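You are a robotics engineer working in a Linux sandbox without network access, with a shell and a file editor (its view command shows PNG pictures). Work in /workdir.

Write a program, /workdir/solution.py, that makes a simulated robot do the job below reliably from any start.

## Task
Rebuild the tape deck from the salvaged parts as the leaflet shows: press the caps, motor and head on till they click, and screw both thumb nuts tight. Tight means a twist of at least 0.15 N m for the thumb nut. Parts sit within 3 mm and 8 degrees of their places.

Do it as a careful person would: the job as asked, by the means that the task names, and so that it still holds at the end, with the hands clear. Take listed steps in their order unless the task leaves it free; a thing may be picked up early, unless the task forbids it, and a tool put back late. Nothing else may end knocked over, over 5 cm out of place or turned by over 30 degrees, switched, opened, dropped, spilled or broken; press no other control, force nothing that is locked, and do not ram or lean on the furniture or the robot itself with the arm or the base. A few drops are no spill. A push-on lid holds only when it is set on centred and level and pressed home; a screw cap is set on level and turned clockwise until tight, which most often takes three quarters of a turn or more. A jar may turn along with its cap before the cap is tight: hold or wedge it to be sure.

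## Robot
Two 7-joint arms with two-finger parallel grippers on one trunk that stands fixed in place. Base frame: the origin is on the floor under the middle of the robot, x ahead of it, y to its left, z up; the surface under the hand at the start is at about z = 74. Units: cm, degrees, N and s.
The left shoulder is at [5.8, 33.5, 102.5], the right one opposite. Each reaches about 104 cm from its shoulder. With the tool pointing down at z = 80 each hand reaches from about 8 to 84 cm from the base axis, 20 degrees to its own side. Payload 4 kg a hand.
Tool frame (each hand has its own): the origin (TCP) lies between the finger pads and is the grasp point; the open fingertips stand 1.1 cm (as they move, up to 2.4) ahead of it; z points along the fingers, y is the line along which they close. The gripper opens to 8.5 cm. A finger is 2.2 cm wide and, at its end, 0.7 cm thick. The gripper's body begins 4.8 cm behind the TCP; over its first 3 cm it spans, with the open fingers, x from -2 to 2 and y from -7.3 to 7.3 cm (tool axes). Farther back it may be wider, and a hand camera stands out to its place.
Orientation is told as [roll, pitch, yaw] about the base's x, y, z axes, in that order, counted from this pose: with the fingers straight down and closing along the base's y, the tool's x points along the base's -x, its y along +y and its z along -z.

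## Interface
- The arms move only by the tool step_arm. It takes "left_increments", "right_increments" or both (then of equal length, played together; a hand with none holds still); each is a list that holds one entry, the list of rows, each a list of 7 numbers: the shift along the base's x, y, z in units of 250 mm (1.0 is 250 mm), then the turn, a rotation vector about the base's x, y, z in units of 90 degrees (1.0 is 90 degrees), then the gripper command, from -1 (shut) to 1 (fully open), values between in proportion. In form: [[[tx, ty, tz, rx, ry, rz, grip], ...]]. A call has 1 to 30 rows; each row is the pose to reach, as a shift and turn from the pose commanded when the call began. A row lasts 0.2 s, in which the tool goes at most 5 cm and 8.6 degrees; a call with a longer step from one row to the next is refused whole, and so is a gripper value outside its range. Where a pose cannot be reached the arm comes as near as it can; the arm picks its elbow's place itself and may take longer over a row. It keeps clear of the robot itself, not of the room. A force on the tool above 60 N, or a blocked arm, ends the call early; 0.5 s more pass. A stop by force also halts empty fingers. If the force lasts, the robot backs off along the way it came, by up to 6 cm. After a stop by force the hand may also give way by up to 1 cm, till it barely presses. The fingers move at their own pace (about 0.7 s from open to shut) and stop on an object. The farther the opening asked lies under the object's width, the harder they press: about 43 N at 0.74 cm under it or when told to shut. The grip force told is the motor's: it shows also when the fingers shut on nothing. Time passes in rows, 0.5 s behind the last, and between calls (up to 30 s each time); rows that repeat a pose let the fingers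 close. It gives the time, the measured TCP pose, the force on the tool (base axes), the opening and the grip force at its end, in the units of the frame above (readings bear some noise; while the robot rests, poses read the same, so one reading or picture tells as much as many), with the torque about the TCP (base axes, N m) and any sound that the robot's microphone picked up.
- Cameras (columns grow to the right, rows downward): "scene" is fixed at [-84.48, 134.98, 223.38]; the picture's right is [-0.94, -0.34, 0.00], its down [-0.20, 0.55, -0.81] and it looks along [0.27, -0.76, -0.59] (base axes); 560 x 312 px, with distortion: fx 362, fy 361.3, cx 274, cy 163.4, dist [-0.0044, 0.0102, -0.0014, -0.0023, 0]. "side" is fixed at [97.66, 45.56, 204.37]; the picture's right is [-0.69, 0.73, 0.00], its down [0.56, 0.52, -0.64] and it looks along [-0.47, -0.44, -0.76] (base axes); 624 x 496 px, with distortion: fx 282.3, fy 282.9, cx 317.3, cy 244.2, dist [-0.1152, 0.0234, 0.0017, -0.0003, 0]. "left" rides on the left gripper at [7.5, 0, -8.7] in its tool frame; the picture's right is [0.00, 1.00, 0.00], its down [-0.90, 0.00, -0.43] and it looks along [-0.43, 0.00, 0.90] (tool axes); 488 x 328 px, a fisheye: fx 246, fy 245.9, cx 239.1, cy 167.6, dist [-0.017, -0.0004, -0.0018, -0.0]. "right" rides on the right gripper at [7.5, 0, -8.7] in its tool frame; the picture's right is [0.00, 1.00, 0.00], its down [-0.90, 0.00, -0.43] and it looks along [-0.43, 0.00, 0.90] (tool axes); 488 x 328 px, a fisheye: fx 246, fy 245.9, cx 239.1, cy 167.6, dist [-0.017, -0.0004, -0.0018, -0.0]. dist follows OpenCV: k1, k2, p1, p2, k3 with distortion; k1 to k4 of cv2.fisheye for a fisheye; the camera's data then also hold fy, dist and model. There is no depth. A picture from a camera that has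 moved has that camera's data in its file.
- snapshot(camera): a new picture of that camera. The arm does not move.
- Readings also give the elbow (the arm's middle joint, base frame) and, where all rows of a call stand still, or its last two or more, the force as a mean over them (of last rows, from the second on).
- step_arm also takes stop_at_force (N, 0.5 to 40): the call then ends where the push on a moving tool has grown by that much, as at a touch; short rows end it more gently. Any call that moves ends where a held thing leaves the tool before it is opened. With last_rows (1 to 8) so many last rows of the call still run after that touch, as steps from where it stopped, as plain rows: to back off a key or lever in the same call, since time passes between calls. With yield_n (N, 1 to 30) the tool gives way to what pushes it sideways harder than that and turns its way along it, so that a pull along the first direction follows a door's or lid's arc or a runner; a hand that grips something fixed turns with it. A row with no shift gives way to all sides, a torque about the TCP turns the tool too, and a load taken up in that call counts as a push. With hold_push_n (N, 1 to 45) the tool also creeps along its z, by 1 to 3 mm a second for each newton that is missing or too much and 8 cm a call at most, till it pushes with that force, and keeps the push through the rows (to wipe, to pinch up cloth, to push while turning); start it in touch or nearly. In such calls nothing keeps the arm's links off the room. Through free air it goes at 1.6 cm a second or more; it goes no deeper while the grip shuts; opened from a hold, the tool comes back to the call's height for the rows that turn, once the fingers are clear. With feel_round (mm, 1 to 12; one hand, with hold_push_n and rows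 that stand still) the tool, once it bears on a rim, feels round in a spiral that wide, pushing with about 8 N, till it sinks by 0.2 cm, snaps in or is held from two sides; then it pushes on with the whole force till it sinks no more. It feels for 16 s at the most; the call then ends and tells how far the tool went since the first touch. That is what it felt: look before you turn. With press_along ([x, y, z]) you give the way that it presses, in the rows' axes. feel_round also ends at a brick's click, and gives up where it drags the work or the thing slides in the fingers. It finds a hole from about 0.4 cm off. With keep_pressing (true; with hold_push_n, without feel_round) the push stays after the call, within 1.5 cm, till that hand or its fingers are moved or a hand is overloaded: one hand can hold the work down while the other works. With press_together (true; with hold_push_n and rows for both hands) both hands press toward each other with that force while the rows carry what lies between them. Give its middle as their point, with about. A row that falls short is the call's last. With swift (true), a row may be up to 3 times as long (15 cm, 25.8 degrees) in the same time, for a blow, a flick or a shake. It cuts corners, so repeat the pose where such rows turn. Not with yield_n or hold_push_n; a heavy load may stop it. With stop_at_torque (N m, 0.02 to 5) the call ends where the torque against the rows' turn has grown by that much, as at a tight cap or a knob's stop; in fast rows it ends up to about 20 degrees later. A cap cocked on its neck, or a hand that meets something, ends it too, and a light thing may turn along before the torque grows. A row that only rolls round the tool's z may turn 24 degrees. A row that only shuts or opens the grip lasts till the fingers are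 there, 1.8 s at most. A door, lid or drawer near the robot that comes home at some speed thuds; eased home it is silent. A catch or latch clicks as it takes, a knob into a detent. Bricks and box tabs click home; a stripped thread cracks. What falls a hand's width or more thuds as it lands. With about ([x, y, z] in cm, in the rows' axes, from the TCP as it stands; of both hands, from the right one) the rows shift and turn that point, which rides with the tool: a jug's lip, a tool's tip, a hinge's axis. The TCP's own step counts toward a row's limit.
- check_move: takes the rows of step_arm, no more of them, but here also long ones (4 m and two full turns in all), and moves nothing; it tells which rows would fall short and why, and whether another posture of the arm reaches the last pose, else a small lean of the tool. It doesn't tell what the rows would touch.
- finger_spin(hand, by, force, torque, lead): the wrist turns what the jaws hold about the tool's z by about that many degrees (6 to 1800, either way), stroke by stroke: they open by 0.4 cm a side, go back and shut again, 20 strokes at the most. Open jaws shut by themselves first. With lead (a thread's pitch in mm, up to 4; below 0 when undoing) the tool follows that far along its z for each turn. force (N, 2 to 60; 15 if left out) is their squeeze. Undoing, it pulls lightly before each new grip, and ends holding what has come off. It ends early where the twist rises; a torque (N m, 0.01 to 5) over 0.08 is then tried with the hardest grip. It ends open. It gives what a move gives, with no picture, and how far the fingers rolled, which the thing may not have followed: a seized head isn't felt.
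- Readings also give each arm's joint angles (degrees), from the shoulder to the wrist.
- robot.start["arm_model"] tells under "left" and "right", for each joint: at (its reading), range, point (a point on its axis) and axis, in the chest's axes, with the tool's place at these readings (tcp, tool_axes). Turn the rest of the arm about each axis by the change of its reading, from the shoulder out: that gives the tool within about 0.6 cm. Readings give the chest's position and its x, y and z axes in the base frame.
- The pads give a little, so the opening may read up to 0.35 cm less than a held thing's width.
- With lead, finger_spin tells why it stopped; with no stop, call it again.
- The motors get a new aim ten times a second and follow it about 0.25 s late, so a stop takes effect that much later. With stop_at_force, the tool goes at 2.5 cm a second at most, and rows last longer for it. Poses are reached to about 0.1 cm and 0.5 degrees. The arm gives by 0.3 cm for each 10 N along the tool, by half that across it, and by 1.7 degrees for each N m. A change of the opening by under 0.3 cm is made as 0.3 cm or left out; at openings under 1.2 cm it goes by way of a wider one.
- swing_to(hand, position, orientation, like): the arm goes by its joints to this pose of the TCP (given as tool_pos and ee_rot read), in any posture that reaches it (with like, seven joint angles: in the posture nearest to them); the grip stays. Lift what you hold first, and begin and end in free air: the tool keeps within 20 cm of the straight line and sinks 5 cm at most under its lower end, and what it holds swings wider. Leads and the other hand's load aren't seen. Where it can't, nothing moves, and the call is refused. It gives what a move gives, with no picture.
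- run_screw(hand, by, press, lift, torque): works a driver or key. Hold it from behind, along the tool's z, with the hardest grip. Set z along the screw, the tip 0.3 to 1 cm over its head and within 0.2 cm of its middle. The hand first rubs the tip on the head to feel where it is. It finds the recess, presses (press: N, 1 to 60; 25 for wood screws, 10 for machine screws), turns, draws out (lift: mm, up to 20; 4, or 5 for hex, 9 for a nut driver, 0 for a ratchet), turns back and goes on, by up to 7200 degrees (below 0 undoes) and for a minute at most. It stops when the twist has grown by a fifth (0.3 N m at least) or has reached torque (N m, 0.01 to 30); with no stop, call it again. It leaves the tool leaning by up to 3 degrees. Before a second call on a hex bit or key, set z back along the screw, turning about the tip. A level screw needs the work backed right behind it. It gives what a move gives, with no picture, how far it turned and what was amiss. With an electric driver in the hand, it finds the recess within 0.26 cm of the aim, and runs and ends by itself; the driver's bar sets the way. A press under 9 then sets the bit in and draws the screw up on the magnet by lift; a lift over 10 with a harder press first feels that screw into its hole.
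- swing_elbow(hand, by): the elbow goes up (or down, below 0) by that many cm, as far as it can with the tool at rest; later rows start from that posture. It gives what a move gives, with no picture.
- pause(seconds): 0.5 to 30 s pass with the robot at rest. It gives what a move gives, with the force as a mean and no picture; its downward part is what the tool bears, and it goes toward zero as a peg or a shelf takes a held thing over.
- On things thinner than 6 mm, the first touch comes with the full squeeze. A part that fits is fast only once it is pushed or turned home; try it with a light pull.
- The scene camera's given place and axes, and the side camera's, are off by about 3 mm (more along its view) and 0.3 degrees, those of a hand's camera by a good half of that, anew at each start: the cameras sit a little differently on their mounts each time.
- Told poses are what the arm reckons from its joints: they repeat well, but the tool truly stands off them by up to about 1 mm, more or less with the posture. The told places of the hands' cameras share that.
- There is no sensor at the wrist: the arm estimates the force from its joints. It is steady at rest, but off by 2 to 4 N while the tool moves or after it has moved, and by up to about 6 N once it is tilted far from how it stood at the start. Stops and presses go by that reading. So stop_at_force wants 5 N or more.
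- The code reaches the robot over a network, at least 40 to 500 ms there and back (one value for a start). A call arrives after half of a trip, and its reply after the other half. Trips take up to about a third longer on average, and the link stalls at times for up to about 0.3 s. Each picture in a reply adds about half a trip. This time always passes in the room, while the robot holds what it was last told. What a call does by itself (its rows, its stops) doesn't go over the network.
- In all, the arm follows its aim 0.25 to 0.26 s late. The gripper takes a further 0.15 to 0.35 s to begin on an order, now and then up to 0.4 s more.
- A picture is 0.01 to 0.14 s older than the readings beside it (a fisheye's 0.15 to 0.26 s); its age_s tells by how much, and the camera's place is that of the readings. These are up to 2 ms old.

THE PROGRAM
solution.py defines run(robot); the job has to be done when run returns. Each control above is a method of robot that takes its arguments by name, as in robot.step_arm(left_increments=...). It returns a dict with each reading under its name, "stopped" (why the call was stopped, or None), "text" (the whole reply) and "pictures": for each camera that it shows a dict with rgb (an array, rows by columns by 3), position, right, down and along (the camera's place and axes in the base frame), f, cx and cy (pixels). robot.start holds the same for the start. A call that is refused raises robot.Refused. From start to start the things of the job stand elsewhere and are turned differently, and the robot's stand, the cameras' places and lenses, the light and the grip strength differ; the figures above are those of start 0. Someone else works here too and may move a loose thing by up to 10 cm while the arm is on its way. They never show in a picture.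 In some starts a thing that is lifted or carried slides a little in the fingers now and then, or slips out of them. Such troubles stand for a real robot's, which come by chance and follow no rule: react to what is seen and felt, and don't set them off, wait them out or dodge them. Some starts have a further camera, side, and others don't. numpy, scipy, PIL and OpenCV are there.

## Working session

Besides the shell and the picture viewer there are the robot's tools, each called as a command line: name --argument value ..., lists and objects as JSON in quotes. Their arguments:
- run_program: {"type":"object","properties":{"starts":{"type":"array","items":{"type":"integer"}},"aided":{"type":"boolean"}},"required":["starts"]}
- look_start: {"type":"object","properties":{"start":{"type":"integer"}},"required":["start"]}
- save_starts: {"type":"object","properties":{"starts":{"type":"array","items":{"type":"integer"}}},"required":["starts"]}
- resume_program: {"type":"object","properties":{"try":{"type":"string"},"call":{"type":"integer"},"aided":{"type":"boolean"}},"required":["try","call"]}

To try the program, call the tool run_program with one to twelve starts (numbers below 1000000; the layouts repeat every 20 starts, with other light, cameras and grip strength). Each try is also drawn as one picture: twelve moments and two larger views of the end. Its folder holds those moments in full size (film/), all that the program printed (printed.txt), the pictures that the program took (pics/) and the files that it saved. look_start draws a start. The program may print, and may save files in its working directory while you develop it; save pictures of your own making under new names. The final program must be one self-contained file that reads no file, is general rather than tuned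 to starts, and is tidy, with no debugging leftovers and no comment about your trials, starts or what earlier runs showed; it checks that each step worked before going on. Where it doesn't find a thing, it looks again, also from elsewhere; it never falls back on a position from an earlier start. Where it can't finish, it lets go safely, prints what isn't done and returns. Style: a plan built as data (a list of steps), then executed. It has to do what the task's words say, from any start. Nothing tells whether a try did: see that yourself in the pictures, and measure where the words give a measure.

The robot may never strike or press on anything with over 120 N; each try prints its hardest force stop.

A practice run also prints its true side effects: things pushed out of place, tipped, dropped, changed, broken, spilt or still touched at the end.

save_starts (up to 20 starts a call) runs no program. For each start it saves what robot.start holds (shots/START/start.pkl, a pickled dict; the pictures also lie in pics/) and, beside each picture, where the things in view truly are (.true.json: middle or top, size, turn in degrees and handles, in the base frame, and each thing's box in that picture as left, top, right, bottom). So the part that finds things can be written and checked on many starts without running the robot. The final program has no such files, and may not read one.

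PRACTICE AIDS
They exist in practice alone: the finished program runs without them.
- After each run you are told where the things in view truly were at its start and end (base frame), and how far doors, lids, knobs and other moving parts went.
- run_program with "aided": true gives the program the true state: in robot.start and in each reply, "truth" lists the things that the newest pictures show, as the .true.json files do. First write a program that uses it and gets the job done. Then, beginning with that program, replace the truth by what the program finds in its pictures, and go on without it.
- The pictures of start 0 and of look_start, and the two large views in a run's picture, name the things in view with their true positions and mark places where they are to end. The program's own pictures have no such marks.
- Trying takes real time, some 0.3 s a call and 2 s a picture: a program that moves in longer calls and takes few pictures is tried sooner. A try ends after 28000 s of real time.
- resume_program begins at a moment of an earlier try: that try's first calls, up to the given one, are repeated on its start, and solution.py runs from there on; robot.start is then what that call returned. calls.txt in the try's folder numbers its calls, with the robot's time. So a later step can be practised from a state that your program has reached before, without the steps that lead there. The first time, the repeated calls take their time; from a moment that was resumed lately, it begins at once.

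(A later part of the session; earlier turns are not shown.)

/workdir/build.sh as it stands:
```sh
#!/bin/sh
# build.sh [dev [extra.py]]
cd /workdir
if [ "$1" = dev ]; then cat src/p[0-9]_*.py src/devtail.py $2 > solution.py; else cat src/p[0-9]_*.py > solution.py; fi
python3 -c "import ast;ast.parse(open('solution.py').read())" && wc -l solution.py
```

```bash
cd /workdir && cat src/p7_hands.py src/p8_work.py src/devtail.py src/x_drop.py
```

```text
# ---------------------------------------------------------------- moving about and looking

class Rover:
    """Takes the empty hands about, one at a time, and finds things with their cameras."""
    OVERVIEW = np.array([(50, 2, 104), (50, 28, 104), (66, 40, 104), (50, 52, 104)])   # for the left hand
    ROUND_DECK = ((90, 0, 9), (90, 0, -1), (0, 4, 6), (180, -4, 6), (-90, 0, 1), (-90, 0, -9))   # yaw, x, y

    def __init__(self, arms, bench):
        self.arms, self.bench = arms, bench
        self.empty_deck = {}                # each hand's close views of the chassis as it came

    def travel(self, arm, goal, opening=WIDE):
        for other in self.arms:
            if other is not arm and not other.parked:
                self.park(other)
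        arm.parked = False
        self.cross(arm, goal, opening)

    def park(self, arm):
        self.cross(arm, Pose(np.array([32., arm.side * 58, 110.]), attitude(arm.side * 90)), WIDE)
        arm.parked = True

    def cross(self, arm, goal, opening):
        """Up into clear air, across by the joints, and down again."""
        shape = hand_skin(arm.asked, opening)
        start = self.bench.lifted(arm.tool, shape)
        for rise in (0, 5, 10):
            if start.pos[2] + rise > arm.tool.pos[2] + .3:
                arm.go(start.shifted(rise * UP))
            arm.grip(opening)
            if swings := self.clear_way(arm, self.bench.lifted(goal, shape), shape):
                for stop, angles in swings:
                    arm.swing(stop, angles)
                return arm.go(goal)
        raise Setback('no clear way leads there')

    def clear_way(self, arm, end, shape):
        """The fewest swings, as (pose, posture), that lead to a pose and keep the hand high, or None."""
        bench, chain, start, solids = self.bench, arm.chain, arm.tool, self.bench.solids()
        needed = min(.9, *bench.gaps([start, end], shape, solids)) - .1
        home = Pose(np.array([36., arm.side * 24, 108.]), attitude(arm.side * 90))
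        halfway = Pose((start.pos + end.pos) / 2 + 7 * UP, end.rot)
        leave, arrive = ([[]] + [[pose.shifted(by)] for by in (7 * UP, 3 * UP - 9 * X, 18 * UP)]
                         for pose in (start, end))
        ways = [a + b + c + [end] for a, b, c in product(leave, ([], [halfway], [home]), arrive)]
        for stops in sorted(ways, key=len):
            postures = [chain.posture(stop) for stop in stops]
            if any(angles is None for angles in postures):
                continue
            sweep = [chain.forward(angles)[0] for a, b in zip([arm.angles] + postures, postures)
                     for angles in np.linspace(a, b, int(np.abs((b - a) * (4, 4, 4, 4, 3, 3, 1)).max() / 12) + 2)]
            if (min(tool(shape)[:, 2].min() for tool in sweep) > bench.level + bench.LOW - 1.5
                    and bench.gaps(sweep[1:-1] or [end], shape, solids).min() > needed):
                return list(zip(stops, postures))
        return None

    def is_free(self, arm, tool):
        shape = hand_skin(0, WIDE)
        return (strain(arm, tool) is not None and strain(arm, self.bench.lifted(tool, shape)) is not None
                and self.bench.gaps([tool], shape, self.bench.solids())[0] > .8)

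    def look_at(self, point, height, yaws=range(0, 360, 30), afresh=None):
        """Looks at a point from about this height, or as nearly so as a hand can; gives the view."""
        options = []
        for arm, yaw, tilt, aside in product(self.arms, yaws, (0, 25), lattice(10, 10, 5).reshape(-1, 3)):
            rot = attitude(yaw, tilt)
            tool = Pose(point + aside - rot @ (.3 * (height - 6), 0, height), rot)
            options.append((arm.effort(rot) + tilt / 25 + np.linalg.norm(aside) / 6, (arm, tool)))
        for _, (arm, tool) in cheapest_first(options, lambda way: strain(*way) if self.is_free(*way) else None):
            self.travel(arm, tool)
            view = arm.look()
            self.bench.observe(view, afresh)
            return view
        return None

    def survey(self):
        """Maps the bench from above till the chassis is found; gives each arm's views."""
        bench = self.bench
        views = {arm: [arm.view(arm.robot.start['pictures'][arm.name])] for arm in self.arms}
        for aside in (0 * X, -9 * X, 6 * X + 8 * Y):
            for arm in self.arms:
                for place in self.OVERVIEW + aside:
                    self.travel(arm, Pose(place * (1, arm.side, 1), attitude(arm.side * 90)))
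                    views[arm].append(arm.look())
                arm.camera.tint = bench_tint(views[arm], bench.level)
                for view in views[arm]:
                    bench.map.add(view, bench.level)
            bench.deck = find_deck(bench.map, sum(views.values(), []), bench.level)
            if bench.deck:
                bench.map.settle([BOARD.at(bench.deck)])
                return views
        raise Stuck('the chassis was not found')

    def get_bearings(self):
        """Finds the chassis, calibrates both hands on it and lists the parts."""
        bench, views = self.bench, self.survey()
        decks = {arm: self.calibrate(arm, views[arm]) for arm in reversed(self.arms)}
        bench.deck = Pose(np.mean([deck.pos for deck in decks.values()], axis=0),
                          Rotation.from_matrix([deck.rot for deck in decks.values()]).mean().as_matrix())
        for arm, deck in decks.items():
            arm.offset = bench.deck.pos - deck.pos
            for view in views[arm] + self.empty_deck[arm]:
                view.told, view.tool = view.told.shifted(arm.offset), view.tool.shifted(arm.offset)
        bench.level = bench.deck.pos[2] - PLATE_HEIGHT
        bench.fixed = placed(CHASSIS, bench.deck)
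        for view in sorted(sum(views.values(), []), key=lambda view: -view.eye[1]):
            bench.observe(view)

    def calibrate(self, arm, overviews):
        """Looks at the plate from all round and touches it; gives the chassis's pose as this arm has it."""
        guess, views = self.bench.deck, self.empty_deck.setdefault(arm, [])
        for height in (10, 13, 16):
            for yaw, x, y in self.ROUND_DECK:
                tool = Pose(guess([x, arm.side * y, height]), guess.rot @ attitude(arm.side * yaw))
                if self.is_free(arm, tool):
                    self.travel(arm, tool)
                    views.append(arm.look())
            sightings = [(view, find_marks(view, match_plate(view, guess)[1])) for view in views + overviews]
            if deck := calibrate(sightings, guess, .5):
                break
        else:
            raise Stuck('the marks on the plate were not found')
        touch = Pose(deck([-7, 0, fingertip(0)]), deck.rot @ attitude(arm.side * 90))
        self.travel(arm, touch.shifted(1.5 * UP), 0)
        if not arm.feel(touch.shifted(-1.2 * UP), 6, .1):
            raise Stuck('the plate was not felt')
        deck = deck.shifted(UP * (arm.tool.pos[2] - touch.pos[2]))
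        return calibrate(sightings, deck, .01) or deck

    def search_deck(self, kind):
        """Looks for a part that has fallen on to the chassis, by what has changed there."""
        bench, sights = self.bench, []
        arm = max(self.arms, key=lambda arm: len(self.empty_deck[arm]) - arm.parked / 2)
        for earlier in self.empty_deck[arm][:6]:
            self.travel(arm, earlier.tool)
            view = arm.look()
            sights.append((view, bench.discount(view, earlier, kind)))
        places = bench.deck(np.concatenate([lattice(13, 18, .3) + z * UP for z in np.arange(-2, 6.5, .4)]))
        if part := locate(sights, kind, places, bench.solids()):
            bench.parts = [old for old in bench.parts if old.kind.grips or apart(old.middle, part.middle) > 3] + [part]

    def hunt(self, kind):
        """Yields the looks to take for a missing kind, the likeliest first."""
        bench = self.bench
        if kind.name in bench.lost:
            last = np.array([*bench.lost[kind.name][:2], bench.level])
            yield partial(self.look_at, last, 17)
            if kind in bench.fallen and kind is not BRACE:
                yield partial(self.search_deck, kind)
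            for aside in (Y, -Y, -X, X):
                yield partial(self.look_at, last + 9 * aside, 17)
        for part in sorted(bench.parts, key=lambda part: (part.kind is not kind, apart(part.middle, bench.deck.pos))):
            doubtful = part.kind is kind or len(bench.of_kind(part.kind)) > bench.wanted.count(part.kind)
            if doubtful and part in bench.parts and part.seen_from > 22 and apart(part.middle, bench.deck.pos) < 60:
                yield partial(self.look_at, part.middle, 8)
        for y, x in product((14, 28, 42, 0, -14, -28, -42, -56), (-14, 4, 22)):
            point = np.array([*bench.deck([x, y, 0])[:2], bench.level])
            if bench.map.at(bench.map.inland, point) > 0:
                yield partial(self.look_at, point, 17)

    def find(self, kind):
        """The loose parts of a kind that have been seen well; looks for one if there is none."""
        for look in self.hunt(kind):
            if any(part.seen_from < 75 for part in self.bench.of_kind(kind)):
                break
            look()
        return [part for part in self.bench.of_kind(kind) if part.seen_from < 75]


# ---------------------------------------------------------------- doing the steps

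class Fitter:
    ATTEMPTS = 12       # moves of a part and fresh starts, for each step
    TWIST = .25         # N m to which a nut is tightened
    PUSHES = (15, 22, 30, 38, 45, 45)

    def __init__(self, robot):
        self.arms = [Arm(robot, 'left'), Arm(robot, 'right')]
        self.bench = Bench()
        self.rover = Rover(self.arms, self.bench)
        self.planner = Planner(self.arms, self.bench)
        self.hop = None

    def fit(self, step):
        """Does one step, starting afresh after a setback."""
        for _ in range(self.ATTEMPTS):
            try:
                arm = self.fetch(step)
                self.carry(arm)
                if self.hop.final:
                    return self.install(arm, step)
                self.set_down(arm, self.hop.put)
            except Setback as setback:
                print(f'{step.kind.name}: {setback}')
                self.recover()
        raise Stuck('too many setbacks')

    def inspect(self, view, part):
        """The part as a close view shows it."""
        near = [other for other in self.bench.of_kind(part.kind) if apart(other.middle, part.middle) < 2.5]
        if view is None or not near:
            raise Setback('it is not where it was')
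        part = min(near, key=lambda other: apart(other.middle, part.middle))
        part.pose = refine([view], part.kind, part.pose, sliding(part.kind, part.pose), self.bench.solids(but=part))
        part.seen_from = 0
        return part

    def choose(self, step):
        """The part to take for a step; sets the hop that it is to make."""
        seat, self.hop = self.planner.seat_poses(step)[0].pos, None
        parts = sorted(self.rover.find(step.kind), key=lambda part: apart(part.middle, seat) + part.seen_from)
        if not parts:
            raise Stuck('it was not found')
        for part in parts:
            if part.kind is BRACE:
                across = bearing(part.pose.rot[:, 0]) + np.array([-90, 90])
                part = self.inspect(self.rover.look_at(part.middle, 11, across, part), part)
            self.hop = self.planner.next_hop(part, step)
            if self.hop:
                return part
        if parts[0].seen_from == 0:
            raise Stuck('no hand can take it')
        self.inspect(self.rover.look_at(parts[0].middle, 8, afresh=parts[0]), parts[0])
        return self.choose(step)

    def fetch(self, step):
        """Looks closely at a part for the step and takes hold of it; gives the arm that holds it."""
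        part = self.choose(step)
        for _ in range(4):
            arm, grasp = self.hop.grasp.arm, self.hop.grasp
            self.rover.travel(arm, grasp.stand_off, grasp.opening)
            view = arm.look()
            self.bench.observe(view, None if part.kind is BRACE else part)
            part = self.inspect(view, part)
            self.hop = self.planner.next_hop(part, step)
            if self.hop is None:
                raise Setback('it lies awkwardly')
            grasp = self.hop.grasp
            if (grasp.arm is arm and np.linalg.norm(arm.tool.pos - grasp.stand_off.pos) < 2.5
                    and angle(arm.tool.rot, grasp.tool.rot) < 32):
                self.pick(part, grasp)
                return arm
        raise Setback('it would not stay put')

    def pick(self, part, grasp):
        arm = grasp.arm
        arm.grip(grasp.opening)
        arm.go(grasp.stand_off, within=.08)
        if arm.feel(grasp.tool, 9, .5):
            raise Setback('the fingers met something on their way in')
        arm.grip(0)
        if not (arm.opening > .8 if part.astray else -.4 < arm.opening - grasp.width < .25):
            raise Setback('the fingers did not close on it')
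        self.bench.parts.remove(part)
        arm.load = Part(part.kind, Pose(arm.tool.inverse()(part.pose.pos), grasp.held.rot), astray=part.astray)
        if self.hop.final:
            self.check_hold(arm, arm.look(), 1 / 2)

    @staticmethod
    def check_hold(arm, view, weight):
        """Corrects where the part sits in the jaws by a view; a clear slide counts in full."""
        held = arm.load.pose.shifted(Y * (view.jaw_middle() - arm.load.pose.pos))
        if arm.load.kind is not BRACE:
            seen = refine([view], arm.load.kind, arm.tool @ held, [(.04 * arm.tool.rot[:, 0], np.zeros(3))])
            slide = arm.tool.inverse()(seen.pos) - held.pos
            held = held.shifted(slide * (1 if abs(slide[0]) > .2 else weight))
        arm.load.pose = held

    def carry(self, arm):
        opening = arm.opening
        for pose in self.hop.route:
            arm.go(pose)
            if abs(arm.opening - opening) > .12:
                self.bench.fallen.append(arm.load.kind)
                raise Setback('it has shifted in the fingers')

    def release(self, arm):
        arm.load = None
        arm.grip(max(arm.opening, self.hop.grasp.width) + RELEASE)

    def set_down(self, arm, put, anyhow=False):
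        """Lowers the held part on to the bench and lets go of it."""
        arm.feel(put.shifted(.8 * UP), 8, .5) or arm.feel(put.shifted(-.1 * UP), 8, .15)
        if arm.tool.pos[2] > put.pos[2] + .9 and not (anyhow or arm.load.astray):
            raise Setback('something is in the way of setting it down')
        part = Part(arm.load.kind, arm.tool @ arm.load.pose, 30)
        lean = 90 * round(part.lean / 90)
        heading = bearing(part.pose.rot[:, 2]) if lean == 90 else bearing(part.pose.rot[:, 1]) - 90
        part.pose = resting(part.kind, part.middle, max(self.bench.level, part.pose.pos[2] * (part.kind is BRACE)),
                            heading, lean)
        self.release(arm)
        self.bench.parts.append(part)
        self.bench.lost[part.kind.name] = part.middle
        arm.go(backed(arm.tool, 4), 1.5)

    def install(self, arm, step):
        """Seats the held part, makes it fast and checks that it is home."""
        self.seat(arm, step)
        hold, load = arm.tool, arm.load
        if step.finish == 'screw':
            self.screw(arm)
        self.release(arm)
        proud = self.press(arm, step, hold(X * load.pose.pos))
        if proud < -.3:
            arm.dropped = Part(step.kind, hold @ load.pose)
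            raise Setback('it is not on its seat')
        if proud > .2 or step.finish == 'click' and not arm.clicked:
            self.take_off(arm, step, hold, load, proud)
            raise Setback('it did not go home')
        self.bench.wanted.remove(step.kind)
        self.bench.fixed = placed(step.kind.solids, self.planner.seat_poses(step)[0]) + self.bench.fixed

    def seat(self, arm, step):
        """Lowers the held part on to its pin or into its socket."""
        seat = self.hop.put @ self.hop.grasp.held
        arm.go(self.hop.put.shifted(UP * (step.entry + .6)), 1.5)
        view = arm.look()
        self.check_hold(arm, view, 1 / 3)
        put = seat.shifted(deck_error(view, self.bench.deck)) @ arm.load.pose.inverse()
        arm.go(put.shifted(UP * (step.entry + .4)), within=.045)
        force = 20 if step.kind.radius > 2.6 else 8 if step.finish == 'screw' else 12
        entered = put.pos[2] + step.entry - min(.25, step.entry / 5)
        arm.clicked = False
        arm.feel(put.shifted(-1.5 * UP), force)
        if arm.tool.pos[2] > entered:
            arm.push(10, rows=3, feel_round=4)
            arm.feel(Pose(np.array([*arm.tool.pos[:2], put.pos[2] - 1.5]), arm.tool.rot), force)
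        if arm.tool.pos[2] > entered:
            raise Setback('it did not go on')

    def screw(self, arm):
        arm.load = None
        for _ in range(8):
            stopped = arm.command('finger_spin', hand=arm.name, by=1440, force=15, torque=self.TWIST, lead=1.)
            arm.asked = arm.opening
            if 'torque asked for' in stopped:
                return
        raise Stuck('it does not get tight')

    def unscrew(self, arm):
        for _ in range(5):
            arm.command('finger_spin', hand=arm.name, by=-1440, force=30, lead=-1.)
            if arm.opening < self.hop.grasp.width + .3:
                return
        raise Stuck('it neither goes home nor comes off')

    def press(self, arm, step, spot):
        """Presses the seated part with the fingertips; gives how far it then stands above its seat."""
        top = self.bench.deck(step.seat)[2] + step.kind.height + fingertip(step.kind.straddle)
        home = Pose(np.array([*spot[:2], top]), attitude(bearing(arm.tool.rot[:, 1]) - 90))
        above = home.shifted(UP * (step.entry + .3 if arm.tool.pos[2] > self.hop.put.pos[2] + .5 else 1))
        arm.go(Pose(np.array([*arm.tool.pos[:2], above.pos[2]]), home.rot), 1.5)
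        arm.grip(step.kind.straddle)

        def gauge():
            arm.go(above, within=.08)
            arm.feel(home.shifted(-UP), 7, .12)
            return arm.tool.pos[2] - top

        def is_home():
            return arm.clicked if step.finish == 'click' else arm.tool.pos[2] - top < .15

        proud = gauge()
        if proud > -.3 and not is_home():
            for force in self.PUSHES:
                arm.push(force, aside=1.3 * (home.pos - arm.tool.pos) * (1, 1, 0))
                if is_home():
                    break
            proud = gauge()
        arm.go(above.shifted(UP))
        return proud

    def take_off(self, arm, step, hold, load, proud):
        """Takes hold again of a part that stands proud of its seat."""
        hold = Pose(np.array([*hold.pos[:2], self.hop.put.pos[2] + proud]), hold.rot)
        arm.grip(self.hop.grasp.width + RELEASE)
        arm.go(Pose(np.array([*hold.pos[:2], arm.tool.pos[2]]), hold.rot), within=.1)
        arm.feel(hold, 9)
        if step.finish == 'screw':
            self.unscrew(arm)
        arm.grip(0)
        arm.load = load

    def put_back(self, arm):
        """Takes the held part back the way it came."""
        arm.follow([arm.tool] * 4)
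        route = self.hop.route
        arm.go(arm.tool.shifted(UP * max(route[0].pos[2] - arm.tool.pos[2], 0)), 1.5)
        arm.go(route[0])
        if arm.load.astray:
            arm.go(route[1])
        self.set_down(arm, self.hop.put if arm.load.astray else self.hop.grasp.tool)

    def put_down(self, arm):
        """Lowers the held part where it is, on to whatever is there."""
        lowest = (arm.tool @ arm.load.pose)(load_skin(arm.load.kind, Pose(np.zeros(3))))[:, 2].min()
        self.set_down(arm, arm.tool.shifted(UP * (self.bench.level - lowest)), anyhow=True)

    def back_out(self, arm):
        if arm.asked == 0 and arm.opening > .5:
            arm.grip(arm.opening + RELEASE)
        if arm.tool.pos[2] < self.bench.level + self.bench.LOW:
            arm.go(backed(arm.tool, 3), 1.5)

    def recover(self):
        """Gets the hands empty and out into clear air."""
        if self.hop:
            self.planner.failed.append(self.hop.grasp)
        for arm in self.arms:
            for action, loaded in ((self.put_back, True), (self.put_down, True), (self.back_out, False)):
                try:
                    if bool(arm.load) == loaded and not arm.parked:
                        action(arm)
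                except Setback as setback:
                    print(f'{arm.name} hand: {setback}')
            if arm.dropped:
                self.bench.lost[arm.dropped.kind.name] = arm.dropped.middle
                self.bench.fallen.append(arm.dropped.kind)
                arm.dropped = None
        self.bench.parts = [part for part in self.bench.parts if not part.astray]

    def clear_away(self):
        self.recover()
        for arm in self.arms:
            try:
                if not arm.parked:
                    self.rover.park(arm)
            except Setback as setback:
                print(f'{arm.name} hand: {setback}')


def run(robot):
    fitter, steps = Fitter(robot), list(PLAN)
    try:
        fitter.rover.get_bearings()
        while steps:
            fitter.fit(steps[0])
            steps.pop(0)
    except (Setback, Stuck) as trouble:
        print(f'Stopped at the {steps[0].kind.name}: {trouble}')
    fitter.clear_away()
    print('Not done: ' + ', '.join(step.kind.name for step in steps) if steps else 'The tape deck is rebuilt.')


# ======== DEV ONLY
import pickle, time, traceback
np.set_printoptions(precision=2, suppress=True, linewidth=170)
REC = dict(calls=[], notes=[])
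def NOTE(line): open('trace.txt', 'a').write(f"{len(REC['calls'])} {line}\n")
class Spy:
    def __init__(s, r): s.r = r; s.start = r.start; s.Refused = r.Refused; REC['start'] = r.start
    def __getattr__(s, k):
        def f(**kw):
            try: L = getattr(s.r, k)(**kw)
            except s.r.Refused as e:
                NOTE(f'   REFUSED {k} {e}'); raise
            REC['calls'].append((k, kw, L))
            if k != 'snapshot':
                e = [l[:200] for l in L['text'].split('\n') if not l.startswith(('left_', 'right_', 'chest', 't:', 'stopped in row', 'stops so far', 'heard: snap')) and 'joints allow' not in l]
                if e or L['stopped'] and 'as much as was asked' not in L['stopped']: NOTE(f"   # {k} {L['stopped']} {e}")
            return L
        return f
_print = print
def print(*a): _print(f"[{len(REC['calls'])}]", *a); NOTE('!! ' + ' '.join(map(str, a)))
def ang(T): yaw = bearing(T.rot[:, 1]) - 90; z = turn(UP, -yaw) @ T.rot[:, 2]; return round(wrap(yaw)), round(np.degrees(np.arctan2(-z[0], -z[2])))
def spy_on(cls, name, after):
    old = getattr(cls, name)
    def new(*a, **k):
        t = time.process_time(); r = old(*a, **k); after(r, time.process_time() - t, *a); return r
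    setattr(cls, name, new)
spy_on(Fitter, '__init__', lambda r, t, F, robot: REC.update(F=F))
spy_on(Planner, 'next_hop', lambda h, t, P, part, step: NOTE(f"plan {part.kind.name} at {part.middle} lean {part.lean:.0f}: " + (f"{h.grasp.arm.name} {'final' if h.final else 'stage'} pick {ang(h.grasp.tool)} held {h.grasp.held.pos} open {h.grasp.opening:.1f} put {ang(h.put)} {h.put.pos} cruise {h.route[0].pos[2]:.1f}" if h else 'NONE') + f" {t:.1f}s"))
_check = Fitter.check_hold
def log_hand(arm, view, weight):
    old = arm.load.pose; _check(arm, view, weight); r = arm.load.pose
    if abs(r.pos[0] - old.pos[0]) > .05 or weight < .4: NOTE(f"   in hand {r.pos} from {old.pos} w {arm.opening}")
    REC['notes'].append(dict(tag='hand', n=len(REC['calls']), kind=arm.load.kind.name, arm=arm.name, held=tuple(old), seen=tuple(r)))
Fitter.check_hold = staticmethod(log_hand)
spy_on(Fitter, 'seat', lambda r, t, F, arm, step: NOTE(f"   seated d={arm.tool.pos - F.hop.put.pos} F={arm.reading('force')} {'snap' if arm.clicked else ''}"))
spy_on(Fitter, 'press', lambda r, t, F, arm, step, spot: NOTE(f"   pressed proud={r:.2f} {'snap' if arm.clicked else ''}"))
spy_on(Arm, 'push', lambda r, t, arm, force, *a: NOTE(f"   push {force} F={arm.reading('force')} {'snap' if arm.clicked else ''}"))
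spy_on(Rover, 'look_at', lambda r, t, R, point, height, *a: NOTE(f"   look_at {point} {height} {r and r.tool.pos}"))
_run = run
def run(robot):
    t = time.time()
    try: _run(Spy(robot))
    except Exception: traceback.print_exc()
    F = REC.pop('F'); B = F.bench
    REC.update(deck=B.deck and tuple(B.deck), level=B.level, cams={a.name: (a.camera.mount, a.camera.tint, a.offset) for a in F.arms},
               parts=[(p.kind.name, p.middle, p.seen_from) for p in B.parts], room=B.map.room.astype(np.float16), inland=B.map.inland.astype(np.float16))
    pickle.dump(REC, open('rec.pkl', 'wb'))
    print('pics', sum(c[0] == 'snapshot' for c in REC['calls']), 'cpu', round(time.process_time()), 'real', round(time.time() - t))

# ---- dev: lets go of parts over the chassis to practise the recovery
_carry, _fit = Fitter.carry, Fitter.fit
STATE = dict(drop=False, n=0)
def carry(self, arm):
    if not (self.hop.final and STATE['drop']): return _carry(self, arm)
    STATE['drop'] = False; rng = STATE['rng']; a, b = self.hop.route
    arm.go(a); arm.go(b)
    spot = self.bench.deck([rng.uniform(-9, 8), rng.uniform(-14, 14), 0]); way = turn(UP, rng.uniform(0, 360))[:, 0]
    end = Pose(np.array([*spot[:2], max(b.pos[2], 85.5)]), b.rot)
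    try: arm.go(end.shifted(-3 * way))
    except Setback: pass
    load, arm.load = arm.load, None; arm.asked = min(arm.opening + 2, WIDE)
    try: arm.follow(line(arm.tool, end.shifted(2 * way), 1.5))
    except Setback: pass
    arm.follow([arm.tool] * 6)
    arm.dropped = Part(load.kind, end @ load.pose); self.hop = None
    raise Setback('TEST DROP')
def fit(self, step):
    rng = STATE.setdefault('rng', np.random.default_rng(int(abs(self.arms[0].robot.start['pictures']['left']['rgb'].sum()))))
    STATE['drop'] = step.kind is not BRACE and rng.random() < .6
    if step.kind is NUT: self.screw = lambda arm: (_ for _ in ()).throw(Stuck('no screwing in this test'))
    try: _fit(self, step)
    except Stuck as e:
        print('SKIP', step.kind.name, e); self.recover(); self.bench.wanted.remove(step.kind)
        if step.kind is not NUT: STATE['n'] += 1
        if STATE['n'] > 1: raise
Fitter.carry, Fitter.fit = carry, fit
_locate = locate
def locate(sights, kind, places, around):
    t = time.process_time(); p = _locate(sights, kind, places, around); B = REC['F'].bench
    T = [(x['centre'], x['yaw'], x['tilt']) for c in REC['calls'][-3:] for x in c[2].get('truth') or [] if kind.name in x['name']]
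    NOTE(f"   locate {kind.name}: " + (f"{p.middle} lean {p.lean:.0f} head {bearing(p.pose.rot[:, 1]) - 90:.0f}" if p else 'NONE') + f" truth {T[-2:]} {time.process_time() - t:.0f}s")
    REC['notes'].append(dict(tag='locate', n=len(REC['calls']), kind=kind.name, pose=p and tuple(p.pose), fixed=[tuple(s) for s in B.fixed] and pickle.dumps([(tuple(s.pose), *s[1:]) for s in B.solids()])))
    return p
```

```bash
cd /workdir && cat tmp/dev.py tmp/ed.py; ls; ls tmp | head -100
```

```text
import sys,pickle,glob,json,time
src=''.join(open(f).read() for f in sorted(glob.glob('/workdir/src/p[0-9]_*.py')))
import os
if not os.path.exists('/workdir/tmp/_all.py') or open('/workdir/tmp/_all.py').read()!=src: open('/workdir/tmp/_all.py','w').write(src)
from _all import *
np.set_printoptions(precision=2,suppress=True,linewidth=170)
DOWN=np.diag([-1.,1,-1])
def toolpose(r,h): return Pose(np.array(r[h+'_tool_pos'],float),Rotation.from_euler('xyz',r[h+'_ee_rot'],degrees=True).as_matrix()@DOWN)
def load8(s):
    log,T=pickle.load(open(f'/workdir/runs/008_start{s}/log.pkl','rb')); cams={}; V=[]
    for tag,h,r,c in log:
        cam=cams.setdefault(h,None) or cams.__setitem__(h,Camera(c)) or cams[h]
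        v=View(cam,c,np.zeros(3),toolpose(r,h),r[h+'_width']); v.tag=tag; v.h=h; V.append(v)
    for h,cam in cams.items(): cam.tint=bench_tint([v for v in V if v.h==h and v.tag=='survey'],74)
    return V,T
def save(name,rgb,gain=1): cv2.imwrite('/workdir/tmp/'+name+'.png',np.clip(np.asarray(rgb,float)[:,:,::-1]*gain,0,255).astype(np.uint8))
def grid(ims,n,name='v0',gain=1):
    ims=list(ims)
    while len(ims)%n: ims.append(ims[0]*0)
    save(name,np.vstack([np.hstack(ims[i:i+n]) for i in range(0,len(ims),n)]),gain)
NAME={'idler gear':IDLER,'reel table':REEL,'reel cap':REEL_CAP,'loading motor':MOTOR,'cam gear':CAM,'capstan flywheel':FLYWHEEL,'audio head':HEAD,'pinch roller':PINCH,'guide roller':GUIDE,'lower drum':LOWER_DRUM,'upper drum':UPPER_DRUM,'drum cap':DRUM_CAP,'cross brace':BRACE,'thumb nut':NUT}
def truepose(t):
    k=NAME[t['name']]; R=turn(UP,t['yaw'])@turn(Y,t['tilt']); c=np.array(t['centre'],float)
    if t['tilt']==90 and c[2]<76: c[2]=74+k.radius
    if t['tilt']==0 and t['foot_top_z'][0]==74: c[2]=74+k.length/2
    return k,Pose(c-R[:,2]*k.length/2,R)
def calib8(s):
    V,T=load8(s); C=np.array([t for t in T if t['name']=='cross brace'][0]['centre'])-[10.5,29,-.8]; D={}
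    for h in ('left','right'):
        vs=[v for v in V if v.h==h and (v.tag=='cal' or v.tag=='survey')]
        D[h]=calibrate([(v,find_marks(v,match_plate(v,Pose(C))[1])) for v in vs],Pose(C),.03)
    return V,T,D,C
def overlay(v,solids,centre,half=3.5,size=240,label='',gain=1.4):
    u=v.pixels(centre); r=half*246/np.linalg.norm(centre-v.eye); g=np.linspace(r,-r,size)
    U,W=np.meshgrid(u[0]+g,u[1]+g); U=U.astype(np.float32); W=W.astype(np.float32)
    im=np.clip(cv2.remap(v.rgb,U,W,cv2.INTER_CUBIC)*gain,0,255)
    f=cast(v.eye,cv2.remap(v.rays(),U,W,cv2.INTER_LINEAR),solids).faces; e=(f!=np.roll(f,1,0))|(f!=np.roll(f,1,1)); e&=((np.indices(e.shape)//2).sum(0)%3==0)
    im[e]=(255,0,255); im=np.ascontiguousarray(im.astype(np.uint8)); cv2.putText(im,label,(3,12),0,.42,(255,255,0),1); return im

class Rec:
    """Replay helper: views of a recorded run with the final calibration."""
    def __init__(s,run):
        s.dir=f'/workdir/runs/{run}'; s.R=R=pickle.load(open(s.dir+'/rec.pkl','rb'))
        class Rb: start=R['start']
        s.arms={h:Arm(Rb,h) for h in ('left','right')}
        for h,a in s.arms.items(): a.camera.mount,a.camera.tint,a.offset=R['cams'][h]
        s.deck=Pose(*R['deck']); s.level=R['level']; s.views={}
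        for h,a in s.arms.items(): v=a.view(R['start']['pictures'][h]); v.h=h; v.truth=R['start'].get('truth'); s.views[-1-(h=='left')]=v
        for n,(k,kw,L) in enumerate(R['calls'],1):
            if k=='snapshot':
                h=kw['camera']; v=s.arms[h].view(L['pictures'][h]); v.h=h; v.truth=L.get('truth'); s.views[n]=v
            elif 'left_tool_pos' in L:
                for a in s.arms.values(): a.reply=L
    def bench(s):
        B=Bench(); B.level=s.level; B.deck=s.deck; B.fixed=placed(CHASSIS,s.deck); B.map.room=s.R['room'].astype(np.float32); B.map.inland=s.R['inland'].astype(np.float32); return B
def calls(r,a,b):
    for n in range(a,b+1):
        k,kw,L=r.R['calls'][n-1]
        if k=='snapshot': print(n,'snap',kw['camera']); continue
        h=kw.get('hand') or ('left' if 'left_increments' in kw else 'right')
        rows=kw.get(h+'_increments',[[]])[0]
        print(n,k[:5],h[0],len(rows),np.array(rows[-1])*[25,25,25,90,90,90,1] if rows else '',{x:y for x,y in kw.items() if x not in ('hand','like',h+'_increments','position','orientation')},'->',np.array(L[h+'_tool_pos']),np.array(L[h+'_ee_rot']),'F',np.array(L[h+'_force']),'w',L[h+'_width'],'q',np.round(L[h+'_joint angles']).astype(int),(L['stopped'] or '')[25:60],L.get('heard',''))
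import sys
def sub(f,a,b,n=1):
    p='/workdir/src/'+f; s=open(p).read()
    assert s.count(a)>=1,(f,a)
    assert n==0 or s.count(a)==n,(f,a,s.count(a))
    open(p,'w').write(s.replace(a,b))
build.sh
pics
runs
shots
solution.py
src
src_bak_015
src_bak_017
src_bak_018
start0
tmp
_all.py
a.txt
b.txt
ba.pkl
ba.py
base.py
cam.py
dev.py
e1.py
e2.py
e3.py
e4.py
e5.py
e6.py
ed.py
hov.py
leaf.py
o1.py
o2.py
ov.py
parts.py
pins.py
q.py
sheet.py
simfall.py
simplan.py
slide.py
stats.py
t1.py
up.py
v.png
v.py
v0.png
v1.png
v2.png
wid.py
```

```bash
cd /workdir && ./build.sh
```

```text
1874 solution.py
```

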